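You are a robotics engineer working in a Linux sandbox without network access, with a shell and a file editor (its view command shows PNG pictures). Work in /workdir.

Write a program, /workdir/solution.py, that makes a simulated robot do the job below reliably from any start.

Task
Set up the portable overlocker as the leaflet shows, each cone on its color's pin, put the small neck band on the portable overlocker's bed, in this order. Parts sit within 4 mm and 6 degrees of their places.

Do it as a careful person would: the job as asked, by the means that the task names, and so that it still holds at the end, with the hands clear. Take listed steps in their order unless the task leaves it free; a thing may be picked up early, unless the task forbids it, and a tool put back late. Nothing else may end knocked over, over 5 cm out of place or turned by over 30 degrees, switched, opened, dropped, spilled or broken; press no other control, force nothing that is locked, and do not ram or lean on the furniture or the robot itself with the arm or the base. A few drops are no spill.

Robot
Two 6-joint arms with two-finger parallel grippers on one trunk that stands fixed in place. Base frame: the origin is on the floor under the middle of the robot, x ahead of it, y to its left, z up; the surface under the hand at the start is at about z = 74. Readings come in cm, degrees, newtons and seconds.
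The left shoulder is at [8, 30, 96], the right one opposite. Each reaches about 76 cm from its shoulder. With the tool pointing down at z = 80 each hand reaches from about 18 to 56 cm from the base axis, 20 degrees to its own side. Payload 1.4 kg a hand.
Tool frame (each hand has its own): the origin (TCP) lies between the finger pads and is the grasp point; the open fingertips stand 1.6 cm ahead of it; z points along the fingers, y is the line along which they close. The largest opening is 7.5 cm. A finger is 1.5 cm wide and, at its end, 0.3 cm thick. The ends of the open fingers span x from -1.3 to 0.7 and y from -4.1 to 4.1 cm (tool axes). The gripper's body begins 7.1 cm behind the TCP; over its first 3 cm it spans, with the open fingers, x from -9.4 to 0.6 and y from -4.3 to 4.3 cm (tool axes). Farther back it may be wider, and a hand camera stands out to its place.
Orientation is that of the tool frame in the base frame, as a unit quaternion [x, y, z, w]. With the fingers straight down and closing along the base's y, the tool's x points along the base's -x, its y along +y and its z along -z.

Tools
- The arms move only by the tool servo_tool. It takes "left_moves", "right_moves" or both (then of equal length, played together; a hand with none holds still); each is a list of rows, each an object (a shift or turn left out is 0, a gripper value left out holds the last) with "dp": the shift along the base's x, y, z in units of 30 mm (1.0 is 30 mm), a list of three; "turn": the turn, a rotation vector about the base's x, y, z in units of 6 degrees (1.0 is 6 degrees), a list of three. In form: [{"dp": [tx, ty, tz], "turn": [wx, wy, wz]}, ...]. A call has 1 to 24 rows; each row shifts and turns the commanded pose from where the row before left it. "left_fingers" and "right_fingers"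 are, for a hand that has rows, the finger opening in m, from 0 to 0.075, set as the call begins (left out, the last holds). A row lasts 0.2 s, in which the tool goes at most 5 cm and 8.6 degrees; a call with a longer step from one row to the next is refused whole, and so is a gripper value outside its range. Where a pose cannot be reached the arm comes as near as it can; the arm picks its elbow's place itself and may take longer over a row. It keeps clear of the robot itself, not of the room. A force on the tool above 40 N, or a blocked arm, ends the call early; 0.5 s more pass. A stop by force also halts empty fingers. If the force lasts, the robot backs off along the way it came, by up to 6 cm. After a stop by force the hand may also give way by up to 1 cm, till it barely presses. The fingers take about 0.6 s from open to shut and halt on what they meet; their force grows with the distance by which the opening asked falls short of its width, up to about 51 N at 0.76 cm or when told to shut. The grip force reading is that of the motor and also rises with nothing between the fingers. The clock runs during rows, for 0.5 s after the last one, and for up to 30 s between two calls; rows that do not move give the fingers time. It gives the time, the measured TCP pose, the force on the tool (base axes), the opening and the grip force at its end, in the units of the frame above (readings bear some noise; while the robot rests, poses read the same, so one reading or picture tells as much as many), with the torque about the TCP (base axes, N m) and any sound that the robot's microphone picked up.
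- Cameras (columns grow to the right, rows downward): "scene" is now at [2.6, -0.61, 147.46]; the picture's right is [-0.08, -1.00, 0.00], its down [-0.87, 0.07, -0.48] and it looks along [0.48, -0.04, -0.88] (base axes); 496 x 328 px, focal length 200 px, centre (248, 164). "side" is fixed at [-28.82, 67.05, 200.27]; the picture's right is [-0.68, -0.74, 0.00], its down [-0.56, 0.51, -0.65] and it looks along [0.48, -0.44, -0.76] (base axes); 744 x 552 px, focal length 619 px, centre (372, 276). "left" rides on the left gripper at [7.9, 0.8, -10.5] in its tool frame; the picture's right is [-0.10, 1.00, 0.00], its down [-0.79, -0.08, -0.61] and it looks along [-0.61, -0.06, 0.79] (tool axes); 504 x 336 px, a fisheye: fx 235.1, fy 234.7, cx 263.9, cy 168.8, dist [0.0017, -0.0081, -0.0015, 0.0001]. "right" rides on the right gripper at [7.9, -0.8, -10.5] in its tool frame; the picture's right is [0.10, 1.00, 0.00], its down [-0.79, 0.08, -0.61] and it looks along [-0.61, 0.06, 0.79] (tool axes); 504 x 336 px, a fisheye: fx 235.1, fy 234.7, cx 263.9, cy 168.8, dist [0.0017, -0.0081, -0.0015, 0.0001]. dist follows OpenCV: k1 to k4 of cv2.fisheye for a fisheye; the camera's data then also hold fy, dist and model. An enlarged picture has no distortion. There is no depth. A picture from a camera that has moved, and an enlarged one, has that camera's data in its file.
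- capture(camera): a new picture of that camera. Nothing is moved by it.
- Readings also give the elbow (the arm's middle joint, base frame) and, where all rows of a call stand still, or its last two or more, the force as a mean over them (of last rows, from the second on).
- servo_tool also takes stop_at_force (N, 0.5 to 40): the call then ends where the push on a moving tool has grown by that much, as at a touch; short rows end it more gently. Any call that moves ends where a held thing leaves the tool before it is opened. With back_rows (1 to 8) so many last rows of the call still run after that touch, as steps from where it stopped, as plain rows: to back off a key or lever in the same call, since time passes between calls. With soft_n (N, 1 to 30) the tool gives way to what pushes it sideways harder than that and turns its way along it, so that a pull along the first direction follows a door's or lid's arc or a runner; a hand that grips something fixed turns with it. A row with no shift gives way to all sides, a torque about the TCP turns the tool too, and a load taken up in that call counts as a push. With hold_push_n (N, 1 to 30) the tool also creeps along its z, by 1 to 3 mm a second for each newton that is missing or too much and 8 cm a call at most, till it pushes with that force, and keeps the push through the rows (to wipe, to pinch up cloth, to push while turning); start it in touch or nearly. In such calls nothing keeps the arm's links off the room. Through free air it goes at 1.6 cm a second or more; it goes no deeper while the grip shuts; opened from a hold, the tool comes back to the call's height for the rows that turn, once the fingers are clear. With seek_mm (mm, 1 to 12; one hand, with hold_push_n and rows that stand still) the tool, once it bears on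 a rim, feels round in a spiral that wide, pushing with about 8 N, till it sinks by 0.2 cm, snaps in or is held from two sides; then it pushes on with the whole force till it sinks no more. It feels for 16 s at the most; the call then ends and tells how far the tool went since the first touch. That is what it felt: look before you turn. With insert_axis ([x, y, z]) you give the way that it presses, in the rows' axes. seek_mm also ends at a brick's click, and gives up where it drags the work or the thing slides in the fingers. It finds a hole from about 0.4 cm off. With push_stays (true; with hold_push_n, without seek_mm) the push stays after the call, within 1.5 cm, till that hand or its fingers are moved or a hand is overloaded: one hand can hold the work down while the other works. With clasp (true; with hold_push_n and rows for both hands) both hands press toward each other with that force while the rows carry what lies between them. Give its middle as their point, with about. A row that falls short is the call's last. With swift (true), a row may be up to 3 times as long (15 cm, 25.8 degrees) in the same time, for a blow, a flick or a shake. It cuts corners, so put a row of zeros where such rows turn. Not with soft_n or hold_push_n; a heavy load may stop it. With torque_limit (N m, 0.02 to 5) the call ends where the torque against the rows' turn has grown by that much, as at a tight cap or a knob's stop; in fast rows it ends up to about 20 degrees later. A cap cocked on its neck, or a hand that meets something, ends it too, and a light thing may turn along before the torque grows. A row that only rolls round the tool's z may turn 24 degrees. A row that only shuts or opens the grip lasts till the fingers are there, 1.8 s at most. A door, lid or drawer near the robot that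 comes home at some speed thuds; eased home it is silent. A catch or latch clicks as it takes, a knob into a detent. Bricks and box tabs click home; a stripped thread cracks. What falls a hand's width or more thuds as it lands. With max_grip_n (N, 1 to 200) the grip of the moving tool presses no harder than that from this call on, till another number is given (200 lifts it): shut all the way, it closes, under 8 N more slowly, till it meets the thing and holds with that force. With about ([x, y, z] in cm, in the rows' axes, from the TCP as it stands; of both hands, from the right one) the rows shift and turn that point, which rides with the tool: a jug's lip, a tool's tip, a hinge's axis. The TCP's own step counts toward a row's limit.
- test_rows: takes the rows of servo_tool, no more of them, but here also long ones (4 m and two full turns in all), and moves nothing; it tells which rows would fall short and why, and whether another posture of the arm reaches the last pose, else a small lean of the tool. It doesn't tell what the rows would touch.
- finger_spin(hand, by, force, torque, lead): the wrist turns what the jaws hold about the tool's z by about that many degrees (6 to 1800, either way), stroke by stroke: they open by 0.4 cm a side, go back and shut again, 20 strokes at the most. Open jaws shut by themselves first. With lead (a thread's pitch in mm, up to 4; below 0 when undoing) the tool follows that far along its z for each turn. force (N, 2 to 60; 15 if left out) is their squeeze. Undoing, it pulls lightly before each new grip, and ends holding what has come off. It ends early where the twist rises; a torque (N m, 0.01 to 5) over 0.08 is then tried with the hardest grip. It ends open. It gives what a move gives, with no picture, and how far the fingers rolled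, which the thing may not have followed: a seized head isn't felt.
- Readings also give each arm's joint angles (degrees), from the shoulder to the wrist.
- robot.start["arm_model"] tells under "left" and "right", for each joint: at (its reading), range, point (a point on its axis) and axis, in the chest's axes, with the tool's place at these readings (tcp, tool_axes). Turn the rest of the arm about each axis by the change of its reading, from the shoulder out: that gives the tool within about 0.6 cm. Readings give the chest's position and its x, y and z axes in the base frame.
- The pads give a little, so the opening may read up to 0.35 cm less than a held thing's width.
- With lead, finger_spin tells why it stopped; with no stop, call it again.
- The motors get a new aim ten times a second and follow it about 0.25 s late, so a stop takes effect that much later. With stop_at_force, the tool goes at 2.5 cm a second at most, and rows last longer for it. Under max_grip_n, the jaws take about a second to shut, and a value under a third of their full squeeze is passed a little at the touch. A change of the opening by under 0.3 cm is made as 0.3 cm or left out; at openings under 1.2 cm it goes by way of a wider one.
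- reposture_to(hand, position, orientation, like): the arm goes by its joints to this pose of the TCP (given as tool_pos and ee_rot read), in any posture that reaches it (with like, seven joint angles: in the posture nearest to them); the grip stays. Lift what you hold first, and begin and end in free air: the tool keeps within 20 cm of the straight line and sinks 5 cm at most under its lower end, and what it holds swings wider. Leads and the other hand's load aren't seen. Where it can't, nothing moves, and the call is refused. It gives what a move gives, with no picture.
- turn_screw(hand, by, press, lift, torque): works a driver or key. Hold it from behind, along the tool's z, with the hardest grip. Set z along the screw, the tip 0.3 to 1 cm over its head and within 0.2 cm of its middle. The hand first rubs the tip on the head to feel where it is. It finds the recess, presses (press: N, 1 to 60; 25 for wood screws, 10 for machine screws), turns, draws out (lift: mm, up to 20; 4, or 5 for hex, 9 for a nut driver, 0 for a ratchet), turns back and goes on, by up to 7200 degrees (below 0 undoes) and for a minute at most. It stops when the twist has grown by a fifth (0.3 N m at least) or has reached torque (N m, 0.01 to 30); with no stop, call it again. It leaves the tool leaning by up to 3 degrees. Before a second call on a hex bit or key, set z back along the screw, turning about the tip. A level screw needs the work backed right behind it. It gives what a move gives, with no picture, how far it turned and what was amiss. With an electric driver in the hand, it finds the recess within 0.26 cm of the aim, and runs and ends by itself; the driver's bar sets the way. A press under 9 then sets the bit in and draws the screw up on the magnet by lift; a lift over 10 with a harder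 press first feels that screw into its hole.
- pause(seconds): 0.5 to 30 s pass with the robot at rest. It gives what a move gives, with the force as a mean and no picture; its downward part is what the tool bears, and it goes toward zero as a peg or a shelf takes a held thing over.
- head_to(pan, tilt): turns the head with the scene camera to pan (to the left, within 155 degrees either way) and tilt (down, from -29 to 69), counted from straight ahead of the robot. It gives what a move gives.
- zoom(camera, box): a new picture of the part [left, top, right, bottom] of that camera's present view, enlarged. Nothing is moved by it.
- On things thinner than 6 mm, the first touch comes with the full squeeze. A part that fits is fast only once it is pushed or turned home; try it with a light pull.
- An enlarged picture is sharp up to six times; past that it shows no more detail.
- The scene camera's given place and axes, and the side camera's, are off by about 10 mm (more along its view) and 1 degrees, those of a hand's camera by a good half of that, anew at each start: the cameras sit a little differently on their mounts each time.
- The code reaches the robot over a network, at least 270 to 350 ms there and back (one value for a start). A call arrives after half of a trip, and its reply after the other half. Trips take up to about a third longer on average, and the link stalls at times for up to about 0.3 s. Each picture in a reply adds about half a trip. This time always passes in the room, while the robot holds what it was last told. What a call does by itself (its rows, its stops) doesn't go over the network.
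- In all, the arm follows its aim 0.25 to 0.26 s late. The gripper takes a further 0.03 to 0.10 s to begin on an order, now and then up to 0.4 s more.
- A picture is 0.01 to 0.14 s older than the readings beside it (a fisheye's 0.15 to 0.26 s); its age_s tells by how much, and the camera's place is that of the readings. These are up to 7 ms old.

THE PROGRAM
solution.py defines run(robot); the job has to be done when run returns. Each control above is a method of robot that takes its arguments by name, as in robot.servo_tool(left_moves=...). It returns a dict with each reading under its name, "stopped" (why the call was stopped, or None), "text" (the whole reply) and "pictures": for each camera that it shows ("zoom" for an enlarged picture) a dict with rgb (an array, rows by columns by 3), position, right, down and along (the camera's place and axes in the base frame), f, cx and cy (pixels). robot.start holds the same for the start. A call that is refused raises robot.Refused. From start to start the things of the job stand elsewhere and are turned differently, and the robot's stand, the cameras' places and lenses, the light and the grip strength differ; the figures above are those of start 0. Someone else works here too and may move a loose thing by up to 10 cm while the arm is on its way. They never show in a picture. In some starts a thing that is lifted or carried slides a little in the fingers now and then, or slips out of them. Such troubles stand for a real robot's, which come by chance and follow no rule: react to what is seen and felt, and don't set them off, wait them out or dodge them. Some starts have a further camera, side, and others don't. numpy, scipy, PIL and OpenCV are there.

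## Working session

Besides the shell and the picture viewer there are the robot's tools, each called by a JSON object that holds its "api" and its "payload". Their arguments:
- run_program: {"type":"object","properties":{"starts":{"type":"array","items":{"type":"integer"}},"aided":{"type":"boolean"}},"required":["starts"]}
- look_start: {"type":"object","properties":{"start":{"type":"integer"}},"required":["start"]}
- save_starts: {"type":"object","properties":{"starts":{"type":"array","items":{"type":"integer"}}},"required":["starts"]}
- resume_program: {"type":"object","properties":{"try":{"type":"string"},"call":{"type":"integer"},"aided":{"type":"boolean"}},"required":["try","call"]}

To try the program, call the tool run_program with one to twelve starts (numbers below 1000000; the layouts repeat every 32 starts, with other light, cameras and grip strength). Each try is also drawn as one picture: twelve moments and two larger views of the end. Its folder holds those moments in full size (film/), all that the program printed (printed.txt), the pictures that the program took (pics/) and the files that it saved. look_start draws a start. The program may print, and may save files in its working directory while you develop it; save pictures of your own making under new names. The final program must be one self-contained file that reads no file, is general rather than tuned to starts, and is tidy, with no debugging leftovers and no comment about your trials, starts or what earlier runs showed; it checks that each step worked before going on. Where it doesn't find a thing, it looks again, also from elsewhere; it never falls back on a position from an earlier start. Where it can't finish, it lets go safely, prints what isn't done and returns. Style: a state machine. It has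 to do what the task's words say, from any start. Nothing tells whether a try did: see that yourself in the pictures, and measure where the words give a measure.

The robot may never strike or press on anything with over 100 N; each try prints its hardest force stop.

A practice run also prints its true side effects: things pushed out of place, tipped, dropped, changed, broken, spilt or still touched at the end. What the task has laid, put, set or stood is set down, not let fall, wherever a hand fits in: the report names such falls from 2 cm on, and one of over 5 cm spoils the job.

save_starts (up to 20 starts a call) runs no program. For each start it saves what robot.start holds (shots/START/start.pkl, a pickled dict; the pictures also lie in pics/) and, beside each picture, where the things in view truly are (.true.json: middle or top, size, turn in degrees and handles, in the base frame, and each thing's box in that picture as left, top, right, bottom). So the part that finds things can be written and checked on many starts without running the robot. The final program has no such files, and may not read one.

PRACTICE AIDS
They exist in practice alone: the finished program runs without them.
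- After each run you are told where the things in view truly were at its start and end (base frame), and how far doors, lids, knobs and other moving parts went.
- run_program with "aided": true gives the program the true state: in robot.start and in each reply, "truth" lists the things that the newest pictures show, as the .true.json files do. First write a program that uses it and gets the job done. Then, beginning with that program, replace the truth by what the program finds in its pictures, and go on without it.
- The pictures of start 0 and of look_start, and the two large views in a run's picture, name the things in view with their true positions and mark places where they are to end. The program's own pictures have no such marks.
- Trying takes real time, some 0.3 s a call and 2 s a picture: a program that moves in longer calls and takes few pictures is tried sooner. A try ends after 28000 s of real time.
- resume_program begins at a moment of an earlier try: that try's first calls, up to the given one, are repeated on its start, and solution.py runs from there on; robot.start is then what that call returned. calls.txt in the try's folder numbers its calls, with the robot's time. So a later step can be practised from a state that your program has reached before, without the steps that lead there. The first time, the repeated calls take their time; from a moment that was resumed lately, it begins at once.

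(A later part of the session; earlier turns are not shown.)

```bash
cd /workdir && cat src/k_skills.py
```

```text
# --------------------------------------------------------------------------- the skills

RETRY_SHIFTS = np.array([(0, 0, 0), (0, 0, 0), (0.18, 0, 0), (-0.18, 0, 0), (0, 0.15, 0), (0, -0.15, 0), (0.35, 0, 0), (-0.35, 0, 0)])
Witness = Enum('Witness', 'HEAD HAND')  # who looks on from a second side: the scene camera or the other hand's


class Hands(Bench):
    """What the arms can do with the parts."""

    def find_close(self, part, arm, doubt, search):
        if self.refit(part, [self.hand_look(arm)], doubt, search) < 0.35:
            if not part.arm:
                self.doubt_place(part)
            raise Setback('the %s is not where it was' % part.name)

    def approach(self, part, arm, grasp, site):
        """Brings the open hand before the part and finds the part from there; tells if it lies as planned."""
        arm.fingers(grasp.opening, max_grip_n=200)
        self.go(arm, site.tool.shifted(site.way))
        before, tilt = part.pose, 7 if part.kind.round else 1.5
        self.find_close(part, arm, spread(0.3, 2) if part.seen_close else spread((0.6, 0.6, 0.4), (tilt, tilt, 3)), True)
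        as_planned = norm(part.middle - before(part.kind.middle)) < 1.2 and norm(before.twist_to(part.pose)[3:]) < 7
        as_planned, part.seen_close = as_planned or part.seen_close, True
        return as_planned

    def close_in(self, part, arm, hold, way):
        """Brings the open hand by sight to its hold, a pose in the part's frame."""
        arm.exit = arm.tool
        if not arm.settle((part.pose @ hold).shifted(0.38 * way)):
            raise Setback('the hand did not get to the %s' % part.name)
        self.find_close(part, arm, spread(0.2, 1.5), False)
        tool = part.pose @ hold
        if part.kind.soft:
            tool = Pose(tool.p + 0.6 * Z, spin_onto(part.pose.R[:, 2], Z) @ tool.R)
        if not arm.settle(tool):
            raise Setback('the hand met something at the %s' % part.name)

    def grip(self, part, arm, grasp, hold):
        """Shuts the fingers on the part, which is then this arm's load; cloth is gathered along the table."""
        if part.kind.soft:
            arm.creep(2.5, 3)
            arm.send([STILL] * 5, 0, hold_push_n=3, insert_axis=[0, 0, -1], max_grip_n=part.kind.squeeze)
            part.pose = (arm.tool @ hold.inv()).shifted(0.5 * Z)
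        else:
            arm.fingers(0, max_grip_n=part.kind.squeeze)
        if not grasp.holds(arm.opening):
            arm.fingers(grasp.opening)
            raise Setback('the grasp missed the %s' % part.name)
        centring = (hold.inv()(part.kind.middle) - arm.tool.local(part.middle))[1] * Y
        part.arm, part.grasp, part.grip = arm, grasp, (arm.tool.inv() @ part.pose).shifted(centring)
        part.ride()

    def release(self, part):
        part.arm.fingers(part.grasp.opening)
        part.arm = part.grasp = part.grip = None

    def lift(self, part, height):
        arm = part.arm
        stopped = arm.glide(arm.tool.shifted(height * Z), 0.8)['stopped']
        part.ride()
        if stopped:
            self.release(part)
            raise Setback('the %s did not come up' % part.name)
        arm.exit = None

    def let_go(self, part, way):
        """Opens the hand and draws it back."""
        arm = part.arm
        self.release(part)
        arm.exit = arm.tool.shifted(way)
        self.withdraw(arm)

    def withdraw(self, arm):
        """Takes the hand out of close quarters, if it is in any."""
        target, arm.exit = arm.exit, None
        stopped = target and arm.glide(target, 1.2)['stopped']
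        if self.load(arm):
            self.load(arm).ride()
        if stopped:
            raise Setback('the %s hand met something as it drew back' % arm.name)

    def see_held(self, part, search=False, from_head=False):
        """Finds with the hand's own camera, and the scene camera if asked, how the part lies in it; cloth is only felt."""
        arm = part.arm
        if arm.opening < SHUT or part.kind.soft and not part.grasp.holds(arm.opening):
            raise Setback('the %s has slipped out' % part.name)
        pictures = [self.hand_look(arm)]
        if part.kind.soft:
            return
        if from_head:
            pictures.append(self.head_look(part.middle))
        for width in (1, 3, 7):
            doubt = turned(spread(width * np.array([0.25, 0.08, 0.25]), width * np.array([1.5, 3, 1.5])), arm.tool.R)
            if self.refit(part, pictures, doubt, search or width > 1) > 0.3:
                return
        raise Setback('the %s is not in the hand as it was' % part.name)

    def watcher(self, part, point):
        """A way to find the held part's foot near the point from two sides, with the other hand's camera."""
        arm, postures, bearings = self.rig.other(part.arm), [], []
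        marks = point + np.outer([0.3, 1.2, 2.2], Z)

        def taste(joints, eyes):
            views = unit(eyes - point)
            alike = sum(ramp(views @ bearing, 0.6, 0.95) for bearing in bearings)
            return 6 * alike + 2 * ramp(views[:, 2], 0.6, 0.95) + np.linalg.norm(eyes - point, axis=1) / 12

        for _ in range(2):
            joints = self.viewpoint(arm, marks, (14, 34), taste, part)
            if joints is not None:
                p, R = arm.true_poses(Posture(arm.side, joints))
                postures.append(joints)
                bearings.append(unit(Pose(p[0], R[0])(arm.mount.p) - point))
        if not postures:
            return lambda: self.see_held(part)

        def watch():
            pictures = [part.arm.picture()] if len(postures) < 2 else []
            for joints in sorted(postures, key=lambda posture: travel(posture, arm.joints)):
                if travel(joints, arm.joints) > 1.5:
                    self.travel_to(arm, joints)
                picture = self.hand_look(arm)
                pictures += [picture, arm.close_up(picture, point + 1.5 * Z, 60)]
            if self.refit(part, pictures, spread(0.4, 1.5), search=True) < 0.3:
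                raise Setback('the %s is not in the hand as it was' % part.name)

        return watch

    @staticmethod
    def tool_for(part, goal, near):
        """The tool pose, close to near in its turn, that puts the held part at the goal."""
        now = near.R @ part.grip.R
        if part.kind.round:
            R = spin_onto(now[:, 2], goal.R[:, 2]) @ now
        else:
            R = max(goal.R @ part.kind.symmetries, key=lambda option: np.trace(option.T @ now))
        return Pose(goal.p, R) @ part.grip.inv()

    def line_up(self, part, goal):
        """Takes the held part to the goal in short steps; as long as the joints keep sliding, they steer it finely."""
        arm, height = part.arm, part.pose.p[2] - goal.p[2]
        for left in np.linspace(height, 0, int(np.clip(height / 0.28, 1, 4)) + 1)[1:]:
            miss = (part.pose.p - goal.p) * (X + Y)
            target = goal.shifted(left * Z + unit(miss) * min(0.4 * norm(miss), 0.08))
            stopped = arm.glide(self.tool_for(part, target, arm.tool), stop_at_force=GUARD)['stopped']
            part.ride()
            if stopped:
                raise Setback('the %s did not get over its place' % part.name)

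    def lower(self, part, goal, push):
        """Lowers the held part till it rests; tells how far over the goal that is."""
        arm = part.arm
        arm.exit = arm.exit or arm.tool
        arm.creep(part.pose.p[2] - goal.p[2] + 0.6, push)
        part.ride()
        return part.pose.p[2] - goal.p[2]

    def put_down(self, part, goal):
        """Lowers the held part onto a level top."""
        self.line_up(part, goal.shifted(1.5 * Z))
        if self.lower(part, goal.shifted(-0.5 * Z), 2) > 1.6:
            raise Setback('the %s meets something on its way down' % part.name)

    def insert(self, part, step, goal):
        """Lines the held part up over its guide and lowers it to its seat; where it meets the rim, it tries again."""
        arm, mouth = part.arm, goal.shifted(step.mouth * Z)
        if step.witness is Witness.HAND:
            look = self.watcher(part, mouth.p)
        else:
            look = partial(self.see_held, part, from_head=step.witness is Witness.HEAD)
        sight_line = upright(0 * Z, heading(part.pose.p - arm.tool(arm.mount.p)))
        for attempt, shift in enumerate(sight_line(RETRY_SHIFTS)):
            if attempt or step.witness:
                look()
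            for _ in range(3):
                self.line_up(part, mouth.shifted(shift + 1.2 * Z))
                look()
                if norm((part.pose.p - mouth.p - shift)[:2]) < 0.4 and part.pose.tilt < 2.5:
                    break
            self.line_up(part, mouth.shifted(shift + 0.3 * Z))
            for push in (2, 5, 9):
                height = self.lower(part, goal, push)
                if height < step.drop + 0.4:
                    return
                if height > step.mouth - 0.6:
                    break
            self.lift(part, step.mouth + 2 - height)
        raise Setback('the %s does not go in' % part.name)
```

```bash
cd /workdir && cat src/l_job.py
```

```text
# --------------------------------------------------------------------------- the job

class Step:
    """A part of this kind goes to its seat, a pose in the machine's frame.

    It meets its guide mouth above the seat, and is let go at most drop above the seat.
    A witness helps where the hand's own camera cannot tell well enough where the part is.
    """

    def __init__(self, name, kind, seat, mouth, drop=0.0, witness=None):
        self.name, self.kind, self.seat = name, kind, seat
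        self.mouth, self.drop, self.witness = mouth, drop, witness
        self.part, self.setbacks = None, 0

    def seats(self, part, goal):
        """Whether the part, as it was last seen, sits at the goal."""
        miss = goal.local(part.middle) - part.kind.middle
        turn = max(part.pose.tilt, 0 if part.kind.round else abs(wrap(part.pose.yaw - goal.yaw, 180)))
        if part.kind.soft:
            return norm(miss[:2]) < 1.8 and abs(miss[2]) < 1.5 and turn < 20
        return norm(miss[:2]) < 0.45 + 0.03 * part.kind.middle[2] and abs(miss[2]) < 0.6 and turn < 6


def leaflet():
    """The stages of the job in their order; within a stage the order is free."""
    holder = holder_kind()
    return [
        [Step('bed extension', extension_kind(), upright((-13.1, -17, BASE_TOP), 90), 1.4, 1.4, Witness.HEAD)],
        [Step('trim catcher', catcher_kind(), Pose((*TRAY, 1.2)), 1.05, witness=Witness.HEAD)],
        [Step('cone holder', holder, Pose((x, 0, PLATE_TOP)), 7.5) for x in PINS.values()],
        [Step(colour + ' cone', cone_kind(colour), Pose((x, 0, 3.9)), 7.1) for colour, x in PINS.items()],
        [Step('thread tree', tree_kind(), Pose((0, 0, PLATE_TOP)), 3.2, witness=Witness.HAND)],
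        [Step('neck band', band_kind(), upright((-11, -17, BED_TOP), 90), 3.0)]]


State = Enum('State', 'START SURVEY CALIBRATE PLAN SEARCH APPROACH GRASP CARRY SEAT SET_DOWN HAND_OVER CHECK '
                      'RECOVER PUT_AWAY GIVE_UP END')
SETBACKS_A_STEP = 10


class Job:
    """The state machine; each state has a method that does its work and returns the next state."""

    def __init__(self, robot):
        self.robot, self.stages = robot, leaflet()
        self.steps = [step for stage in self.stages for step in stage]
        self.hands = Hands(robot, [Part(step.name, step.kind) for step in self.steps])
        self.arms = self.hands.rig.arms
        self.step, self.part, self.leg, self.hold = self.steps[0], None, None, None
        self.setbacks_in_hand = 0

    def run(self):
        state = State.START
        while state is not State.END:
            try:
                state = getattr(self, state.name.lower())()
            except (Setback, self.robot.Refused) as trouble:
                print('setback:', trouble)
                self.step.setbacks += 1
                state = State.RECOVER if self.step.setbacks < SETBACKS_A_STEP + 5 else State.END
        undone = [step.name for step in self.steps if not step.part]
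        print('not done: ' + ', '.join(undone) if undone else 'all done')

    @property
    def goal(self):
        return self.hands.machine.pose @ self.step.seat

    @property
    def held(self):
        return next((part for part in self.hands.parts if part.arm), None)

    def start(self):
        for arm in self.arms:
            self.hands.unfold(arm)
        return State.SURVEY

    def survey(self):
        if not self.hands.machine:
            pan, tilt = HEAD_POSES[self.step.setbacks % len(HEAD_POSES)]
            self.hands.rig.call('head_to', pan=pan, tilt=tilt)
        for arm in self.arms:
            self.hands.park(arm)
        self.hands.survey()
        if all(step.part for step in self.steps):
            return State.END
        return State.PLAN if all(arm.calibrated for arm in self.arms) else State.CALIBRATE

    def calibrate(self):
        for arm in self.arms[::-1]:
            if not arm.calibrated:
                self.hands.calibrate(arm)
                self.hands.park(arm)
        return State.PLAN

    def plan(self):
        """Chooses the next step of the present stage, a part for it, and the first leg of its way."""
        hands = self.hands
        steps = next(todo for stage in self.stages for todo in [[step for step in stage if not step.part]] if todo)
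        busy = [self.held] if self.held else [part for part in hands.parts if part.seen_close and part.pose and not part.seat]
        for hands.heaps_yield, self.step in product((False, True), steps):
            parts = [part for part in busy or hands.parts if part.kind is self.step.kind and part.pose and not part.seat]
            for self.part in sorted(parts, key=lambda part: -part.pose.p[0]):
                self.leg = self.planner().plan(hands.table_stops(self.part), hands.air_stops(self.part))
                if self.leg:
                    return State.CARRY if self.part.arm else State.APPROACH
        for self.step, self.part in product(steps, hands.parts):
            if self.part.kind is self.step.kind and not self.part.pose and not busy:
                return State.SEARCH
        self.step = steps[0]
        raise Setback('no way to bring the %s to its place' % self.step.name)

    def planner(self):
        part, step = self.part, self.step
        held = part.arm and Hold(part.arm, part.grasp.at(part.grip.inv()), None, 0.0)
        return Planner(self.arms, part.kind, part.pose, self.goal.shifted(step.drop * Z), step.mouth - step.drop + 1,
                       self.hands.scenery(part), held)

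    def search(self):
        if not self.hands.search(self.part):
            self.step.setbacks += 3
            raise Setback('the %s is nowhere to be seen' % self.part.name)
        return State.PLAN

    def approach(self):
        hands, part, leg = self.hands, self.part, self.leg
        hands.park(hands.rig.other(leg.arm))
        self.hold = part.pose.inv() @ leg.pick.tool
        as_planned = hands.approach(part, leg.arm, leg.grasp, leg.pick)
        return State.CHECK if self.step.seats(part, self.goal) else State.GRASP if as_planned else State.PLAN

    def grasp(self):
        hands, part, leg = self.hands, self.part, self.leg
        hands.close_in(part, leg.arm, self.hold, leg.pick.way)
        hands.grip(part, leg.arm, leg.grasp, self.hold)
        self.setbacks_in_hand = 0
        hands.lift(part, part.kind.lift)
        hands.see_held(part, search=True)
        return State.CARRY

    def carry(self):
        hands, part, leg = self.hands, self.part, self.leg
        hands.park(hands.rig.other(leg.arm))
        rise = self.step.mouth - self.step.drop + 2 if leg.final else 0 if leg.taker else part.kind.lift
        hands.go(leg.arm, hands.tool_for(part, leg.target.shifted(rise * Z), leg.place.tool))
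        hands.see_held(part, search=True)
        if leg.final:
            return State.SEAT
        self.step.setbacks += 1
        return State.HAND_OVER if leg.taker else State.SET_DOWN

    def seat(self):
        if self.part.kind.soft:
            self.hands.put_down(self.part, self.goal)
        else:
            self.hands.insert(self.part, self.step, self.goal)
        self.hands.let_go(self.part, self.leg.place.way)
        self.part.pose = self.part.pose.shifted(-self.step.drop * Z)
        return State.CHECK

    def check(self):
        """Looks whether the part sits in its seat, and in doubt looks again from elsewhere."""
        hands, part, goal = self.hands, self.part, self.goal
        part.seen_close, part.score = False, 0.0
        doubt = spread((1, 1, 0.2), (2, 2, 6)) if part.kind.soft else spread((0.25, 0.25, 0.4), 2)
        picture = hands.hand_look(self.leg.arm)
        for width in (1, 2, 4):
            pictures = [picture, hands.head_look(part.middle)] if picture else []
            if pictures and hands.refit(part, pictures, width ** 2 * doubt, True) > 0.3 and self.step.seats(part, goal):
                self.step.part, part.seat, part.pose = part, self.step.seat, goal
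                return State.SURVEY
            picture = width < 4 and hands.look_at(part.pose(part.kind.skin[:12]), (20, 36), without=part)
        raise Setback('the %s does not sit in its place' % part.name)

    def set_down(self):
        self.hands.put_down(self.part, self.leg.target)
        self.hands.let_go(self.part, self.leg.place.way)
        self.part.score = 0.0
        return State.SURVEY

    def hand_over(self):
        hands, part, giver, taker = self.hands, self.part, self.leg.arm, self.leg.taker
        hold, opening = self.leg.target.inv() @ taker.site.tool, part.grasp.opening
        if not part.kind.round and (part.pose.R.T @ self.leg.target.R)[0, 0] < 0:
            hold = Pose(R=spin(180 * Z)) @ hold
        part.seen_close = False
        hands.approach(part, taker.arm, taker.grasp, taker.site)
        hands.close_in(part, taker.arm, hold, taker.site.way)
        hands.grip(part, taker.arm, taker.grasp, hold)
        giver.fingers(opening)
        giver.exit, taker.arm.exit = giver.tool.shifted(self.leg.place.way), None
        hands.withdraw(giver)
        hands.see_held(part, search=True)
        hands.park(giver)
        return State.PLAN

    def recover(self):
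        """Takes stock after a setback: a part that fell is lost, and one that keeps making trouble is put away."""
        if self.held and self.held.arm.opening < SHUT:
            self.held.lose()
        for arm in sorted(self.arms, key=lambda arm: self.hands.load(arm) is not None):
            self.hands.withdraw(arm)
        if self.leg:
            self.leg.grasp.cost += 0.3
        self.setbacks_in_hand += 1
        spent = self.step.setbacks >= SETBACKS_A_STEP
        if self.held and (spent or self.setbacks_in_hand > 1) and self.step.setbacks < SETBACKS_A_STEP + 2:
            return State.PUT_AWAY
        return State.GIVE_UP if spent else State.SURVEY

    def put_away(self):
        """Sets the held part down on the table, or back into its stand, so that it can be taken anew."""
        hands, part = self.hands, self.held
        self.part = part
        hands.park(hands.rig.other(part.arm))
        in_stand = [hands.block.pose] if part.kind.stand else []
        for stop in in_stand + sorted(hands.table_stops(part), key=lambda stop: stop.tilt // 10):
            planner = self.planner()
            site = best_site(part.arm, part.kind, planner.held.grasp, stop, part.kind.lift,
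                             [body for body in planner.obstacles if body is not hands.block or stop not in in_stand])
            if site:
                hands.go(part.arm, site.tool.shifted(part.kind.lift * Z))
                if stop in in_stand:
                    hands.insert(part, self.step, stop)
                else:
                    hands.put_down(part, stop)
                hands.let_go(part, site.way)
                part.score = 0.0
                return State.RECOVER
        raise Setback('no place to put the %s down' % part.name)

    def give_up(self):
        """Lowers what is still held till it rests, lets go, and takes the arms away."""
        part = self.held
        if part:
            part.arm.creep(min(part.pose(part.kind.skin)[:, 2]) - TABLE_TOP, 2)
            self.hands.let_go(part, APPROACH * unit(Z - part.arm.tool.R[:, 2]))
        for arm in self.arms:
            self.hands.park(arm)
        return State.END


def run(robot):
    Job(robot).run()
```

```bash
cd /workdir && cat src/j_bench.py
```

```text
# --------------------------------------------------------------------------- what is known of the bench

PARKED = np.array([0, -20, 61, 69, 0, 0.0])
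HEAD_POSES = ((0, 55), (20, 50), (-20, 50))
SURE = 0.6  # the likeness from which on a sighting is trusted
FIELD = [(x, y, z) for x, z in ((17, TABLE_TOP), (80, TABLE_TOP), (66, TABLE_TOP + 29)) for y in (-80, 80)]


class Setback(Exception):
    """A step did not work as planned."""


class Part:
    """A thing of the job: loose, in an arm's hand at its grip, or in its seat on the machine."""

    def __init__(self, name, kind):
        self.name, self.kind, self.pose = name, kind, None
        self.arm = self.grasp = self.grip = self.seat = None
        self.score, self.seen_close, self.last_pose = 0.0, False, None

    def lose(self):
        self.last_pose = self.pose or self.last_pose
        self.pose = self.arm = self.grasp = self.grip = self.seat = None

    @property
    def body(self):
        return self.kind.body.at(self.pose)

    @property
    def middle(self):
        return self.pose(self.kind.middle)

    def ride(self):
        """Moves the part to where the hand has it now."""
        self.pose = self.arm.tool @ self.grip


class Bench:
    """The table with all on it, as the cameras show it."""

    def __init__(self, robot, parts):
        self.rig, self.parts = Rig(robot), parts
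        self.machine = self.table = self.block = None
        self.heaps, self.low_heaps, self.spots = [], [], None
        self.room = Body([Box((0, 130), (-130, 130), (60, TABLE_TOP)), Box((-9, 15.5), (-45, 45), (60, 84)),
                          Lathe(-5.5, 0, [(4.5, 80), (4.5, 160)])])
        self.generator = np.random.default_rng(0)
        self.heaps_yield = False
        self.mistakes = []  # kinds and places of faint sightings that a close look did not bear out

    def things(self, without=None):
        """The parts and the tree's block."""
        bodies = [part.body for part in self.parts if part.pose and part is not without]
        in_block = self.block and without and without.pose and norm(without.pose.p[:2] - self.block.pose.p[:2]) < 1.5
        return bodies + ([self.block] if self.block and not in_block else [])

    def scenery(self, without=None):
        heaps = self.low_heaps if self.heaps_yield else self.heaps
        return [self.room, *([self.machine] if self.machine else []), *self.things(without), *heaps]

    def obstacles(self, arm, without=None):
        other = self.rig.other(arm)
        return self.scenery(without) + [other.body(other.joints, other.opening)]

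    def load(self, arm):
        return next((part for part in self.parts if part.arm is arm), None)

    # ----- moving through free space

    def travel_to(self, arm, joints, speed=3.2):
        """Takes the arm round all obstacles to a posture."""
        held = self.load(arm)
        course = Course(arm, arm.joints, joints, arm.opening, self.obstacles(arm, held), held and held.grip(held.kind.skin))
        path = course.find() if course.end_gaps[1] > -0.3 else None
        if path is None:
            raise Setback('no free way for the %s arm' % arm.name)
        arrived = arm.follow(path, speed)
        if held:
            held.ride()
        if not arrived:
            raise Setback('the %s arm did not arrive' % arm.name)

    def go(self, arm, tool):
        joints, room = arm.joints_to(tool.p[None], tool.R[None])
        if room[0] < -1:
            raise Setback('out of reach of the %s arm' % arm.name)
        self.travel_to(arm, joints[0])

    def unfold(self, arm):
        """Draws the hand back and up before anything is known of the table."""
        arm.fingers(3.0)
        foot = arm_base(arm.side) * [1, 1, 0]
        arm.glide(Pose(foot + 24 * unit((arm.tool.p - foot) * [1, 1, 0]) + max(arm.tool.p[2], 91) * Z, arm.tool.R), 2.5)
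        arm.glide(arm.tool.shifted(12 * Z), 2.5)
        if not arm.follow([arm.joints, np.r_[arm.joints[0], PARKED[1:]], PARKED], 3.2):
            raise Setback('the %s arm did not get clear of the table' % arm.name)

    def park(self, arm):
        if travel(arm.joints, PARKED) > 3:
            self.travel_to(arm, PARKED)

    # ----- the scene camera

    def survey(self):
        """Finds the machine, the loose parts and what else is on the table."""
        picture = self.rig.panorama(FIELD)
        self.locate_machine(picture)
        if self.table is None:
            self.table = table_in(picture)
            (_, far), (right, left) = self.table
            self.room = Body(self.room.shapes + [Box((-60, 130), (right - 30, right), (0, 200)),
                                                 Box((30, 130), (left + 5, left + 30), (0, 200)),
                                                 Box((far, far + 30), (-130, 130), (0, 200)),
                                                 Box((far - 25, far), (-130, 130), (119, 200))])
        for part in self.parts:
            if part.pose and not part.seat and not part.arm:
                score, pose = sight(picture, part.kind, part.pose, [self.machine, *self.things(part)])
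                part.seen_close = False
                if score < max(0.65 * part.score, 0.3):
                    part.lose()
                elif norm(pose(part.kind.middle) - part.middle) > 0.8:
                    part.pose = pose
        self.locate_lost(picture)
        area = self.unexplained(picture)
        blobs = clutter_in(picture, self.table, area)
        self.heaps, self.low_heaps = ([heap_over(picture, pixels, slope) for pixels in blobs] for slope in (2.2, 0.5))
        self.spots = bare_spots(picture, self.table, area)
        return picture

    def locate_machine(self, picture):
        """Finds the machine; the first time, its standing level on the table tells how the camera sits."""
        body = self.machine or Body(machine_shapes())
        fit = self.machine and fit_pose(body, [picture], spread(0.3, 0.4), self.things(), body.pose(MACHINE_MIDDLE), False)
        if not fit or fit.quality < 0.6:
            fit = find_machine(picture, body)
            if not fit or fit.quality < 0.45:
                raise Setback('the overlocker is not in sight')
            fit = fit_pose(body.at(fit.pose), [picture], spread(0.7, 1), pivot=fit.pose(MACHINE_MIDDLE), search=False)
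        level = upright(np.r_[fit.pose(MACHINE_MIDDLE)[:2], TABLE_TOP + MACHINE_MIDDLE[2]], fit.pose.yaw) @ Pose(-MACHINE_MIDDLE)
        if not self.machine:
            picture.pose = level @ fit.pose.inv() @ picture.pose
            self.rig.askew = picture.given.inv() @ picture.pose
        if not self.machine or norm(level.p - body.pose.p) > 0.4 or abs(wrap(level.yaw - body.pose.yaw)) > 0.8:
            self.machine = body.at(level)
        for part in self.parts:
            if part.seat:
                part.pose = self.machine.pose @ part.seat

    def head_look(self, point):
        """A close-up of the scene camera, placed by the machine in it as far as that shows."""
        picture = self.rig.close_up(point)
        fit = fit_pose(self.machine, [picture], spread(0.1, 0.15), self.things(), point, False)
        if fit.quality > 0.4:
            picture.pose = self.machine.pose @ fit.pose.inv() @ picture.pose
        return picture

    def unexplained(self, picture):
        return ~np.any([picture.silhouette(body, 3) for body in [self.machine, *self.things(), *picture.blockers]], axis=0)

    def locate_lost(self, picture):
        """Searches the picture for the parts whose places are not known."""
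        for kind in dict.fromkeys(part.kind for part in self.parts if not part.pose):
            lost = [part for part in self.parts if part.kind is kind and not part.pose]
            found = sightings(picture, kind, self.table, self.unexplained(picture), [self.machine, *self.things()], len(lost))
            for score, pose in found:
                taken = [part.middle for part in self.parts if part.pose]
                taken += [place for other, place in self.mistakes if other is kind and score < SURE]
                if lost and score > 0.33 and all(norm(pose(kind.middle) - place) > 3 for place in taken):
                    part = lost.pop()
                    part.pose, part.score, part.seen_close = pose, score, False
                    if kind.stand and pose.tilt < 10:
                        self.block = Body(kind.stand, pose)

    def doubt_place(self, part):
        """Forgets where a part was thought to be, after a close look did not show it there."""
        if part.score < SURE:
            self.mistakes.append((part.kind, part.middle))
        part.lose()

    # ----- the hands' cameras

    def viewpoint(self, arm, points, distances, taste=None, without=None):
        """A posture from which the arm's camera sees the points from such a distance, or None."""
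        draw, count = self.generator, 2000
        R = about(2, draw.uniform(-130, 130, count)) @ about(1, -draw.uniform(0, 85, count)) @ POINTING_DOWN
        R = R @ about(2, draw.normal(0, 20, count))
        eyes = points.mean(0) - draw.uniform(*distances, (count, 1)) * (R @ arm.mount.R @ unit([0, -0.33, 1]))
        joints, room = arm.joints_to(eyes - R @ arm.mount.p, R)
        eyes, joints = eyes[room > 10], joints[room > 10]
        costs = travel(joints, arm.joints) / 60 + (joints[:, 4] / 80) ** 2 + (taste(joints, eyes) if taste else 0)
        best, order = (np.inf, None), np.argsort(costs)[:300]
        if len(order):
            order = order[arm.clearance(joints[order], arm.opening, self.obstacles(arm)) >= FAR - 0.01]
        blockers = self.obstacles(arm, without)[1:]
        for k in order[:60]:
            if costs[k] < best[0]:
                hidden = np.any([body.hides(points, eyes[k]) for body in blockers], axis=0).mean()
                if hidden < 0.7 and costs[k] + 5 * hidden < best[0]:
                    best = costs[k] + 5 * hidden, joints[k]
        return best[1]

    def hand_look(self, arm):
        """A picture of the hand's camera, placed by the machine in it as far as that shows."""
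        picture, held = arm.picture(), self.load(arm)
        arm.learn(picture, self.machine, self.things())
        if held:
            held.ride()
        return picture

    def look_at(self, points, distances, taste=None, without=None):
        """A picture of the points from a free hand that is brought there for it, or None."""
        for arm in sorted(self.rig.arms, key=lambda arm: -arm.side * points[:, 1].mean()):
            if not self.load(arm):
                self.park(self.rig.other(arm))
                joints = self.viewpoint(arm, points, distances, taste, without)
                if joints is not None:
                    self.travel_to(arm, joints)
                    return self.hand_look(arm)
        return None

    def search(self, part):
        """Looks down on the table piece by piece, from where the part was last; tells if it turned up."""
        lost = [other for other in self.parts if other.kind is part.kind and not other.pose]
        start = part.last_pose.p if part.last_pose else self.machine.pose.p + 20 * X
        rows = np.arange(self.table[0, 0] + 9, self.table[0, 0] + 50, 17)
        spots = np.array(list(product(rows, np.linspace(*self.table[1] + [12, -12], 6), [TABLE_TOP + 3])))
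        for spot in sorted(spots, key=lambda spot: norm(spot - start)):
            points = spot + 6 * np.array([X, Y, -X, -Y])
            picture = self.look_at(points, (28, 42), lambda joints, eyes: -4 * unit(eyes - spot)[:, 2])
            if picture:
                self.locate_lost(picture)
            if any(other.pose for other in lost):
                return True
        return False

    def calibrate(self, arm):
        """Finds the camera's mount and colour cast, then the arm's errors, from a few views of the machine."""
        marks = self.machine.pose([(x, 0, PLATE_TOP + 1) for x in (-12.2, -5.2, 5.2)] + [(-7, y, BED_TOP + 1) for y in (-10, -22)])

        def novelty(joints, eyes):
            modes = Posture(arm.side, joints).error_modes()
            return -0.5 * np.log(np.einsum('nij,jk,nik->n', modes, arm.doubt, modes)) + 3 * ramp(eyes[:, 2], 112, 100)

        mounts, whites, good = [], [], 0
        arm.fingers(3.0)
        for view in range(9):
            joints = self.viewpoint(arm, marks, (30, 44 + 3 * view), novelty)
            if joints is None:
                continue
            self.travel_to(arm, joints)
            picture = arm.picture()
            whites.append(picture.white)
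            if len(mounts) < 3:
                mounts.append(arm.find_mount(picture))
                arm.mount = max(mounts, key=lambda m: m[0])[1]
                arm.place(picture)
            good += arm.learn(picture, self.machine, self.things()).quality > 0.5
            if good == 4:
                arm.white, arm.calibrated = np.median(whites, 0), True
                return
        raise Setback('the %s camera does not find the machine' % arm.name)

    def refit(self, part, pictures, covariance, search=False):
        """Fits a part to the pictures; tells how well its outline agreed."""
        if part.kind.round:
            flat = turned(np.diag([1, 1, 1, 1, 1, 0.01]), part.pose.R)
            covariance = flat @ covariance @ flat
        fit = fit_pose(part.body, pictures, covariance, [self.machine, *self.things(part)], part.middle, search)
        if fit.quality > 0.25:
            part.pose = fit.pose
            if part.arm:
                part.grip = part.arm.tool.inv() @ part.pose
        return fit.quality

    def table_stops(self, part):
        """Poses in which the part may be put down on bare table near where it is."""
        (points, room), kind, chosen = self.spots, part.kind, []
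        needed = np.hypot(*np.sort(np.ptp(kind.skin, axis=0))[1:] / 2) + 1.5
        distance = np.linalg.norm(points - part.middle, axis=1) + 3 * np.abs(points[:, 0] - 35)
        for point in points[np.argsort(distance)][room[np.argsort(distance)] > needed]:
            if len(chosen) < 4 and all(norm(point - other) > 7 for other in chosen):
                chosen.append(point)
        return [Pose(point + rest.p - R @ kind.middle * [1, 1, 0], R)
                for point in chosen for rest in kind.rests[bool(kind.stand):] for R in kind.turnings(rest, 30)]

    def air_stops(self, part):
        """Poses in free air between the arms, where one may hand the part to the other."""
        kind, stops = part.kind, []
        for x, y, R in product((27, 34), (-20, -8, 4, 16), kind.turnings(kind.rests[0], 30)):
            pose = Pose((x, y, TABLE_TOP + 23) - R @ kind.middle, R)
            gaps = np.full(len(kind.skin), FAR)
            for body in self.scenery(part):
                body.limit(pose(kind.skin), gaps)
            if gaps.min() >= FAR:
                stops.append(pose)
        return stops
```

```bash
cd /workdir && cat src/e_arm.py src/f_parts.py src/d_models.py
```

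```text
# --------------------------------------------------------------------------- the arms' build

# Joints: azimuth, shoulder, elbow, wrist pitch, wrist yaw, roll.
JOINT_LOW = np.array([-125, -85, 14, -88, -84, -118.0])
JOINT_HIGH = np.array([125, 112, 170, 88, 84, 118.0])
UPPER_ARM, FOREARM, FOREARM_OFFSET, WRIST_LINK = 26.4, 24.5, 6.0, 7.43
WRIST_TO_TCP = np.array([4.4, 0, 16.6])
POINTING_DOWN = np.diag([-1.0, 1, -1])
MAX_OPENING, FINGER_TIP = 7.5, 1.6


def about(axis, angles):
    """Rotation matrices about a coordinate axis (0, 1 or 2), one for each angle."""
    angles = np.radians(np.asarray(angles, float))
    a, b = (axis + 1) % 3, (axis + 2) % 3
    result = np.zeros(angles.shape + (3, 3))
    result[..., axis, axis] = 1
    result[..., a, a] = result[..., b, b] = np.cos(angles)
    result[..., b, a], result[..., a, b] = np.sin(angles), -np.sin(angles)
    return result


def aimed(yaw, tilt):
    """The tool's axes when its fingers lean from straight down by tilt, toward the heading yaw."""
    return about(2, yaw) @ about(1, -tilt) @ POINTING_DOWN


def arm_base(side):
    return np.array([6.0, 30.0 * side, 96.0])


class Posture:
    """Where the links of an arm are, for each row of joint angles."""

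    def __init__(self, side, joints):
        self.side, self.joints = side, np.atleast_2d(joints)
        azimuth, shoulder, elbow, pitch, yaw, roll = self.joints.T
        plane = about(2, azimuth)
        self.outward, self.hinge = plane[:, :, 0], plane[:, :, 1]
        self.shoulder = arm_base(side) + 2 * self.outward
        self.elbow = self.shoulder + UPPER_ARM * self.leaning(shoulder)
        self.forearm = self.elbow + FOREARM_OFFSET * self.leaning(shoulder + elbow - 90)
        self.pitch = self.forearm + FOREARM * self.leaning(shoulder + elbow)
        self.wrist = self.pitch + WRIST_LINK * self.leaning(shoulder + elbow + pitch)
        pitched = plane @ about(1, shoulder + elbow + pitch - 180) @ POINTING_DOWN
        self.yaw_axis = pitched[:, :, 0]
        self.R = pitched @ about(0, yaw) @ about(2, roll)
        self.p = self.wrist + self.R @ WRIST_TO_TCP

    def leaning(self, angles):
        return np.sin(np.radians(angles))[:, None] * self.outward + np.cos(np.radians(angles))[:, None] * Z

    def turning(self, axes, centres):
        """The tool's twist per degree about these axes."""
        axes = np.broadcast_to(axes, self.p.shape)
        return np.c_[np.radians(np.cross(axes, self.p - centres)), axes]

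    def error_modes(self):
        """Twists by which the true tool may differ from its reading, each at its usual size."""
        base, zero = arm_base(self.side), np.zeros_like(self.p)
        azimuth = np.radians(self.joints[:, :1])
        swivel, nod = self.turning(Z, base), self.turning(self.hinge, self.pitch)
        overhang = ((self.p - self.pitch) * self.outward).sum(1, keepdims=True) / 15
        modes = [0.3 * swivel, 0.15 * swivel * np.sin(azimuth), 0.15 * swivel * np.cos(azimuth),
                 0.35 * self.turning(self.hinge, self.shoulder), 0.4 * self.turning(self.hinge, self.elbow),
                 2.1 * nod, 0.35 * nod * overhang,
                 1.4 * self.turning(self.yaw_axis, self.wrist), 2.3 * self.turning(self.R[:, :, 2], self.wrist),
                 0.15 * np.c_[zero, self.hinge * self.joints[:, 1:2] / 45]]
        for k, axis in enumerate(np.eye(3)):
            modes += [0.25 * np.c_[self.R[:, :, k], zero], 0.35 * np.c_[zero, self.R[:, :, k]],
                      0.9 * np.c_[zero + axis, zero], 0.5 * self.turning(axis, base), 0.35 * np.c_[zero, zero + axis]]
        modes += [size * np.tile(row, (len(zero), 1)) for size, row in zip(LOCAL_ERROR, np.eye(6))]
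        return np.stack(modes, -1)

    def link_balls(self):
        """Centres of the balls that stand for the links; LINK_RADII has their sizes."""
        motor = -4.5 * self.yaw_axis
        return np.stack([a + share * (b - a) for a, b, shares in (
            (self.shoulder, self.elbow, (0.3, 0.53, 0.76, 1)), (self.forearm, self.pitch, (0, 0.2, 0.4, 0.6, 0.8, 1)),
            (self.pitch, self.wrist, (0.5, 1)), (self.pitch + motor, self.wrist + motor, (0.5, 1))) for share in shares], 1)


LINK_RADII = np.array([4.5, 4.5, 5.5, 6, 6, 4.5, 4, 4, 4, 5, 5, 4.2, 3.8, 3.8])
LOCAL_ERROR = np.array([0.1, 0.1, 0.1, 0.16, 0.16, 0.16])  # the last six modes, which hold only near one posture


def joints_for(side, p, R):
    """Joint angles for each tool pose, and by how many degrees they keep within their ranges."""
    p, R = np.reshape(p, (-1, 3)), np.reshape(R, (-1, 3, 3))
    wrist = p - R @ WRIST_TO_TCP - arm_base(side)
    azimuth, radius = np.degrees(np.arctan2(wrist[:, 1], wrist[:, 0])), np.hypot(wrist[:, 0], wrist[:, 1])
    local = about(2, -azimuth) @ R
    lean = (np.degrees(np.arctan2(local[:, 0, 2], local[:, 2, 2])) + 60) % 360 - 60
    rest = POINTING_DOWN @ about(1, 180 - lean) @ local
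    yaw = np.degrees(np.arctan2(-rest[:, 1, 2], rest[:, 2, 2]))
    roll = np.degrees(np.arctan2(-rest[:, 0, 1], rest[:, 0, 0]))
    out, up = radius - 2 - WRIST_LINK * np.sin(np.radians(lean)), wrist[:, 2] - WRIST_LINK * np.cos(np.radians(lean))
    lower = np.hypot(FOREARM, FOREARM_OFFSET)
    cosine = (out ** 2 + up ** 2 - UPPER_ARM ** 2 - lower ** 2) / (2 * UPPER_ARM * lower)
    bend = np.arccos(np.clip(cosine, -1, 1))
    shoulder = np.degrees(np.arctan2(out, up) - np.arctan2(lower * np.sin(bend), UPPER_ARM + lower * np.cos(bend)))
    elbow = np.degrees(bend + np.arctan2(FOREARM_OFFSET, FOREARM))
    joints = np.c_[azimuth, shoulder, elbow, lean - shoulder - elbow, yaw, roll]
    room = np.minimum(joints - JOINT_LOW, JOINT_HIGH - joints)
    room[:, 2] = np.minimum(room[:, 2], 400 * (1 - cosine) - 6)
    return joints, np.minimum(room.min(1), 2 * (radius - 10))


def finger_section(z):
    """A finger's thickness and the x of its slanted edge, at this z of the tool frame."""
    levels = [-7, -5.8, -4.5, -1.3, FINGER_TIP]
    return np.interp(z, levels, [2.8, 2.7, 2.15, 0.81, 0.29]), np.interp(z, levels, [-8.8, -8.4, -6.3, -3.1, -0.45])


@lru_cache(maxsize=None)
def hand_balls(side, opening):
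    """Rows of x, y, z and radius of the balls that stand for the gripper and its camera."""
    balls = []
    for z in (1.43, 0.9, 0.2, -0.6, -1.5, -2.5, -3.6, -4.8, -6.2):
        thickness, edge = finger_section(z)
        radius = thickness / 2
        count = int(np.ceil((0.6 - edge - thickness) / max(0.55, 0.9 * thickness))) + 1
        balls += [(x, sign * (opening / 2 + radius), z, radius)
                  for x in np.linspace(edge + radius, 0.6 - radius, count) for sign in (1, -1)]
    balls += [(finger_section(z)[1] + 0.3, sign * (opening / 2 + 0.3), z, 0.3)
              for z in np.arange(-7, -0.5, 0.7) for sign in (1, -1)]
    balls += [(x, y, -8.5, 1.7) for x in (-8, -5.6, -3.2, -0.8) for y in (-3, -1, 1, 3)]
    balls += [(x, y, -7.7, 0.8) for x in (-8.8, 0) for y in (-3.7, -1.9, 0, 1.9, 3.7)]
    balls += [(-4.4, 0, -11.6, 3.6), (-4.4, 0, -14.2, 3.6), (-8.2, 0, -11.3, 2.4), (8.5, 0.8 * side, -11.3, 2.3)]
    balls += [(x, 0.09 * x * side, -9.5 - 0.2 * x, 1.0) for x in (0.5, 2, 3.5, 5)]
    return np.array(balls)


@lru_cache(maxsize=None)
def hand_shapes(opening):
    """The gripper, as it hides things from a camera."""
    hulls = [[(x, y, z) for x in (-9.4, 0.6) for y in (-4.5, 4.5) for z in (-6.3, -10)],
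             [(x, y, z) for x in (-9.5, -1.2) for y in (-3.2, 3.2) for z in (-9, -17)]]
    for sign in (1, -1):
        for levels in ((FINGER_TIP, -1.3), (-1.3, -4.5), (-4.5, -5.8), (-5.8, -8.5)):
            hulls.append([(x, sign * (opening / 2 + y), z) for z in levels for thickness, edge in [finger_section(z)]
                          for x in (edge, 0.6) for y in (0, thickness)])
    return [Hull(corners, 0.15) for corners in hulls]


def finger_edges(opening):
    """The fingers' outline as their own camera sees it."""
    shapes = []
    for sign in (1, -1):
        def line(corners, outward, weight=1.0):
            return Wire([(x, sign * (opening / 2 + y), z) for x, y, z in corners], outward, 'dark', weight)
        shapes += [line([(0.6, 0.3, 1.45), (0.6, 0.81, -1.3), (0.6, 2.15, -4.5)], sign * Y),
                   line([(-0.76, 0, 1.2), (-1.88, 0.02, 0), (-3.3, 0.12, -1.5), (-4.63, 0.2, -3)], -sign * Y),
                   line([(0.6, 0.1, FINGER_TIP), (0.6, 0.2, FINGER_TIP)], Z, 4.0)]
    return shapes


# --------------------------------------------------------------------------- how each thing is taken

SHUT = 0.12  # fingers closer than this hold nothing


class Grasp:
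    """A tool pose in a part's frame; the fingers meet it at width and come with gap to spare on each side.

    Its cost counts always, its sway only when the part is seated with it.
    """

    def __init__(self, spot, R, width, cost, gap=1.0, finger_point=(-0.1, 0, 1.1), sway=0.0):
        self.pose = Pose(spot - R @ finger_point, R)
        self.width, self.cost, self.sway = width, cost, sway
        self.opening = min(width + 2 * gap, MAX_OPENING)

    def holds(self, opening):
        return max(self.width - 0.8, SHUT) < opening < self.width + 0.8

    def at(self, pose):
        """The same grasp as it truly came about."""
        other = copy(self)
        other.pose = pose
        return other


class Kind:
    """What all parts of one sort have in common.

    It is known by the shape that shows most of its colour; falls are the turns by which it may lie otherwise than upright.
    A part with a stand cannot stand upright without it.
    """

    def __init__(self, shapes, turns, grasps, lift, squeeze, showy=0, falls=(), stand=None, soft=False):
        self.body, self.grasps, self.lift, self.squeeze = Body(shapes), grasps, lift, squeeze
        self.round, self.stand, self.soft = turns > 2, stand, soft
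        self.symmetries = about(2, np.arange(turns) * 360 / turns)
        low, high = self.body.bounds()
        self.middle, self.skin = (low + high) / 2, skin_points(self.body)
        self.showy, self.colour = shapes[showy], shapes[showy].colour
        self.rests = [Pose(-min(self.skin @ R[2]) * Z, R) for R in map(spin, [0 * Z, *falls])]

    def turnings(self, rest, step):
        """The distinct orientations of a rest, in steps about the vertical."""
        period = 360 if 1 < rest.tilt < 179 else step if self.round else 180
        return about(2, np.arange(0, period, step)) @ rest.R


def skin_points(body):
    """Points spread over the body's edges and sides."""
    eyes = 500 * np.array([X, Y, X + Y, X - Y, Z + 0.01 * X])
    points = np.vstack([s.outline(eye)[:, :3] for s in body.shapes if s.weight for eye in eyes])
    chosen, room = [], np.full(len(points), np.inf)
    while room.max() > 1.1:
        chosen.append(points[room.argmax()])
        room = np.minimum(room, np.linalg.norm(points - chosen[-1], axis=1))
    return np.array(chosen)


def lean_cost(tilt, best):
    return ((tilt - best) / 60) ** 2


def holder_kind():
    grasps = [Grasp(1.75 * Z, aimed(0, tilt), 3.3, lean_cost(tilt, 15), 0.9) for tilt in range(-90, 91, 10)]
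    return Kind(holder_shapes(), 36, grasps, 3.0, 15, 1, [110.6 * X, 180 * X])


def cone_kind(colour):
    grasps = [Grasp(height * Z, aimed(0, tilt), width, lean_cost(tilt, 25) + cost, 0.9)
              for height, width, cost in ((7.6, 4.5, 0), (5.2, 4.95, 0.5)) for tilt in range(-80, 91, 10)]
    grasps += [Grasp(height * Z, aimed(0, sign * tilt), width, 1.5 + tilt / 100, 0.9)
               for height, width in ((5.2, 4.95), (3.4, 5.3)) for tilt in range(100, 151, 10) for sign in (1, -1)]
    return Kind(cone_shapes(colour), 36, grasps, 3.0, 20, falls=[95.5 * X])


def extension_kind():
    grasps = [Grasp((x, 0, 6.2), aimed(0, tilt), 5.5, lean_cost(tilt, 10) + abs(x) / 2, 0.9,
                    (0.6 if tilt >= 0 else -0.45, 0, FINGER_TIP))
              for x in (0, -2) for tilt in range(-40, 51, 10)]
    return Kind(extension_shapes(), 2, grasps, 3.0, 45)


def catcher_kind():
    grasps = [Grasp((x, y, 2.8), aimed(0, tilt), 0.25, lean_cost(tilt, 15) + abs(x) / 6, 0.7)
              for x in (0, -1.5, -3) for y in (-2.12, 2.12) for tilt in range(-40, 61, 10)]
    grasps += [Grasp((x, y, 2.9), aimed(90, tilt), 0.25, lean_cost(tilt, 15) + 0.8 + abs(y) / 2, 0.7)
               for x in (-5.37, 5.37) for y in (0, -0.5) for tilt in range(-40, 51, 5)]
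    return Kind(catcher_shapes(), 2, grasps, 3.0, 30)


def tree_kind():
    grasps = [Grasp((x, 0, 27.9), aimed(0, tilt), 1.4, lean_cost(tilt, 30) + abs(x) / 3, 1.1, (-0.3, 0, 0.8), 4.0)
              for x in (0, -2.6) for tilt in range(-40, 81, 10)]
    grasps += [Grasp(height * Z, aimed(yaw, tilt), width, lean_cost(tilt, 70) + cost, 1.0, (-0.4, 0, depth))
               for height, width, depth, cost in ((15.0, 1.45, 0.3, 0), (11.0, 0.9, 0.7, 0.5))
               for yaw in range(0, 180, 10) for tilt in (55, 62, 69, 76, 83, 90)]
    return Kind(tree_shapes(), 2, grasps, 5.5, 45, 5, stand=block_shapes())


def band_kind():
    grasps = [Grasp(0.5 * Z, aimed(0, tilt), 0.7, lean_cost(tilt, 0), 3.4, (0.6 if tilt >= 0 else -0.45, 0, FINGER_TIP))
              for tilt in range(-30, 41, 10)]
    return Kind(band_shapes(), 2, grasps, 6.0, 45, soft=True)


# --------------------------------------------------------------------------- the things of the job

# The overlocker's frame lies on the table under the tree's socket, with x along the row of pins.
PINS = {'blue': 12.2, 'green': 5.2, 'red': -5.2, 'yellow': -12.2}
PLATE_TOP, PIN_TOP, SOCKET_TOP, BASE_TOP, BED_TOP = 3.5, 11.0, 6.7, 2.2, 9.5
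MACHINE_MIDDLE, TRAY = np.array([0, -12, 5.0]), (9.66, -29.7)


def machine_shapes():
    shapes = [
        Box((-16.07, 15.8), (-4.65, 3.88), (0, PLATE_TOP), 0.27, 'white'),
        Box((-16.08, 16.0), (-26.95, -4.78), (0.5, 2.36), 0.4, 'teal', 0.7, foot=0.5),
        Box((-10.23, 0.97), (-26.45, -7.23), (BASE_TOP, BED_TOP), 0.27, 'white', crease=0.3),
        Hull([(x, y, z) for x in (1, 15.8) for y, z in ((-16, 2), (-5, 2), (-5, 8), (-5.8, 10), (-8, 10.9), (-16, 10.9))]),
        Box((1.1, 15.86), (-26.65, -15.8), (BASE_TOP, BED_TOP), 0.3, 'white', 0.5, foot=0),
        Hull([(x, y, z) for x in (0.98, 16) for y, z in ((-26.8, 8.9), (-26.8, 9.6), (-26, 11.2), (-24, 12.6), (-15.7, 12.6), (-15.7, 8.9))]),
        Box((4.1, 16.1), (-23.0, -15.8), (7, 25.6), 1.7, 'white', 0.3, foot=0),
        Box((-3.72, 4.14), (-22.96, -16.05), (16.7, 25.54), 0.6, 'teal', foot=1),
        Box((-2.6, 0.3), (-23.4, -17.8), (BED_TOP, 10.6), weight=0),
        Box((-1.8, 0.3), (-21.3, -17.8), (BED_TOP, 16.7), weight=0),
        Box((5, 15), (-24.6, -23), (20.5, 23.5), weight=0),
        Box((16, 17.9), (-23, -16), (9, 16), weight=0),
        Lathe(*TRAY, [(0.53, 0.8), (0.53, 2.15), (0.43, 2.25)], 'teal', foot=0.5, core=(5.44, 2.2)),
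        Patch(*TRAY, 2.26, 0.26, 'lit', 0.4, (5.44, 2.2), mouth=True),
        Wire([(-9.9, -26.5, 2.35), (0.7, -26.5, 2.35)], unit(Z + 0.6 * Y), 'teal'),
        Wire([(1.4, -26.7, 2.35), (15.5, -26.7, 2.35)], unit(Z + 0.6 * Y), 'teal'),
        Box((-1.09, 1.09), (-1.09, 1.09), (PLATE_TOP, SOCKET_TOP), 0, 'grey', crease=0.5, step=0.2, foot=1),
        Patch(0, 0, SOCKET_TOP, 0.05, 'dark', core=(0.5, 0.5))]
    for colour, x in PINS.items():
        shapes += [Patch(x, 0, PLATE_TOP, 3.28, colour, step=0.3),
                   Lathe(x, 0, [(0.29, PLATE_TOP), (0.29, PIN_TOP - 0.2), (0.15, PIN_TOP)], colour, foot=0, step=0.3)]
    return shapes + [Lathe(-13.15, y, [(0.3, BASE_TOP), (0.3, 3.6)], 'metal', 0.5, foot=0) for y in (-23, -11)]


def cone_shapes(colour):
    return [Lathe(0, 0, [(2.75, 1.05), (2.84, 1.55), (2.05, 9.8), (1.67, 10.39)], colour, foot=0.5),
            Lathe(0, 0, [(1.29, 10.39), (1.15, 11.3)], 'white', 0.6),
            Lathe(0, 0, [(2.33, 0), (2.3, 1.05)], 'white', 0.3),
            Patch(0, 0, 11.3, 0.84, 'dark', 0.6), Patch(0, 0, -0.01, 1.97, 'lit', facing=-1, mouth=True)]


def holder_shapes():
    return [Lathe(0, 0, [(2.39, 0), (2.39, 0.4)], 'grey', crease=0.7, foot=0.7),
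            Lathe(0, 0, [(1.74, 0.4), (1.52, 3.0), (1.2, 3.4)], 'grey', crease=0.5, foot=0),
            Patch(0, 0, 3.4, 0.36, 'dark'), Patch(0, 0, 0.41, 1.75, 'lit', 0.6, mouth=True)]


def extension_shapes():
    return [Box((-9.6, 9.6), (-2.75, 2.75), (0, 7.3), 0.35, 'white', crease=0.3)]


def catcher_shapes():
    core = (4.92, 1.67)
    shell = Lathe(0, 0, [(0.28, 0), (0.49, 0.09), (0.58, 0.3), (0.58, 4)], 'grey', core=core)
    shell.solid = False
    return [shell, Patch(0, 0, 4.01, 0.32, 'lit', 0.7, core, mouth=True), Patch(0, 0, 4.01, 0.56, 'lit', 0.5, core),
            Box((-5.1, 5.1), (-1.85, 1.85), (0, 0.25), weight=0),
            *(Box((-5.2, 5.2), (2.0 * s, 2.25 * s), (0.4, 4), weight=0) for s in (1, -1)),
            *(Box((5.25 * s, 5.5 * s), (-1.95, 1.95), (0.4, 4), weight=0) for s in (1, -1))]


def tree_shapes():
    return [Lathe(0, 0, [(0.01, 0), (0.1, 0.3)], 'metal', step=0.15, core=(0.38, 0.38)),
            Box((-0.49, 0.49), (-0.49, 0.49), (0.3, 3.4), 0.05, 'metal', foot=0, step=0.15),
            Lathe(0, 0, [(0.45, 3.4), (0.45, 13.9)], 'metal', 0.5, foot=0),
            Lathe(0, 0, [(0.74, 13.9), (0.74, 16.1)], 'grey'),
            Lathe(0, 0, [(0.3, 16.1), (0.3, 27.4)], 'metal', 0.3, foot=0),
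            Box((-13.2, 13.2), (-0.7, 0.7), (27.4, 28.4), 0.25, 'white', foot=1),
            Box((-12.7, 12.7), (-0.1, 0.1), (26.4, 27.4), weight=0)]


def block_shapes():
    """The block that the tree stands in at first, in the tree's frame."""
    return [Box((-2, 2), (-2, 2), (0, 3.2), weight=0)]


def band_shapes():
    return [Box((-8.2, 8.2), (-3.3, 3.3), (0, 0.22), 0, 'grey', foot=1)]
```

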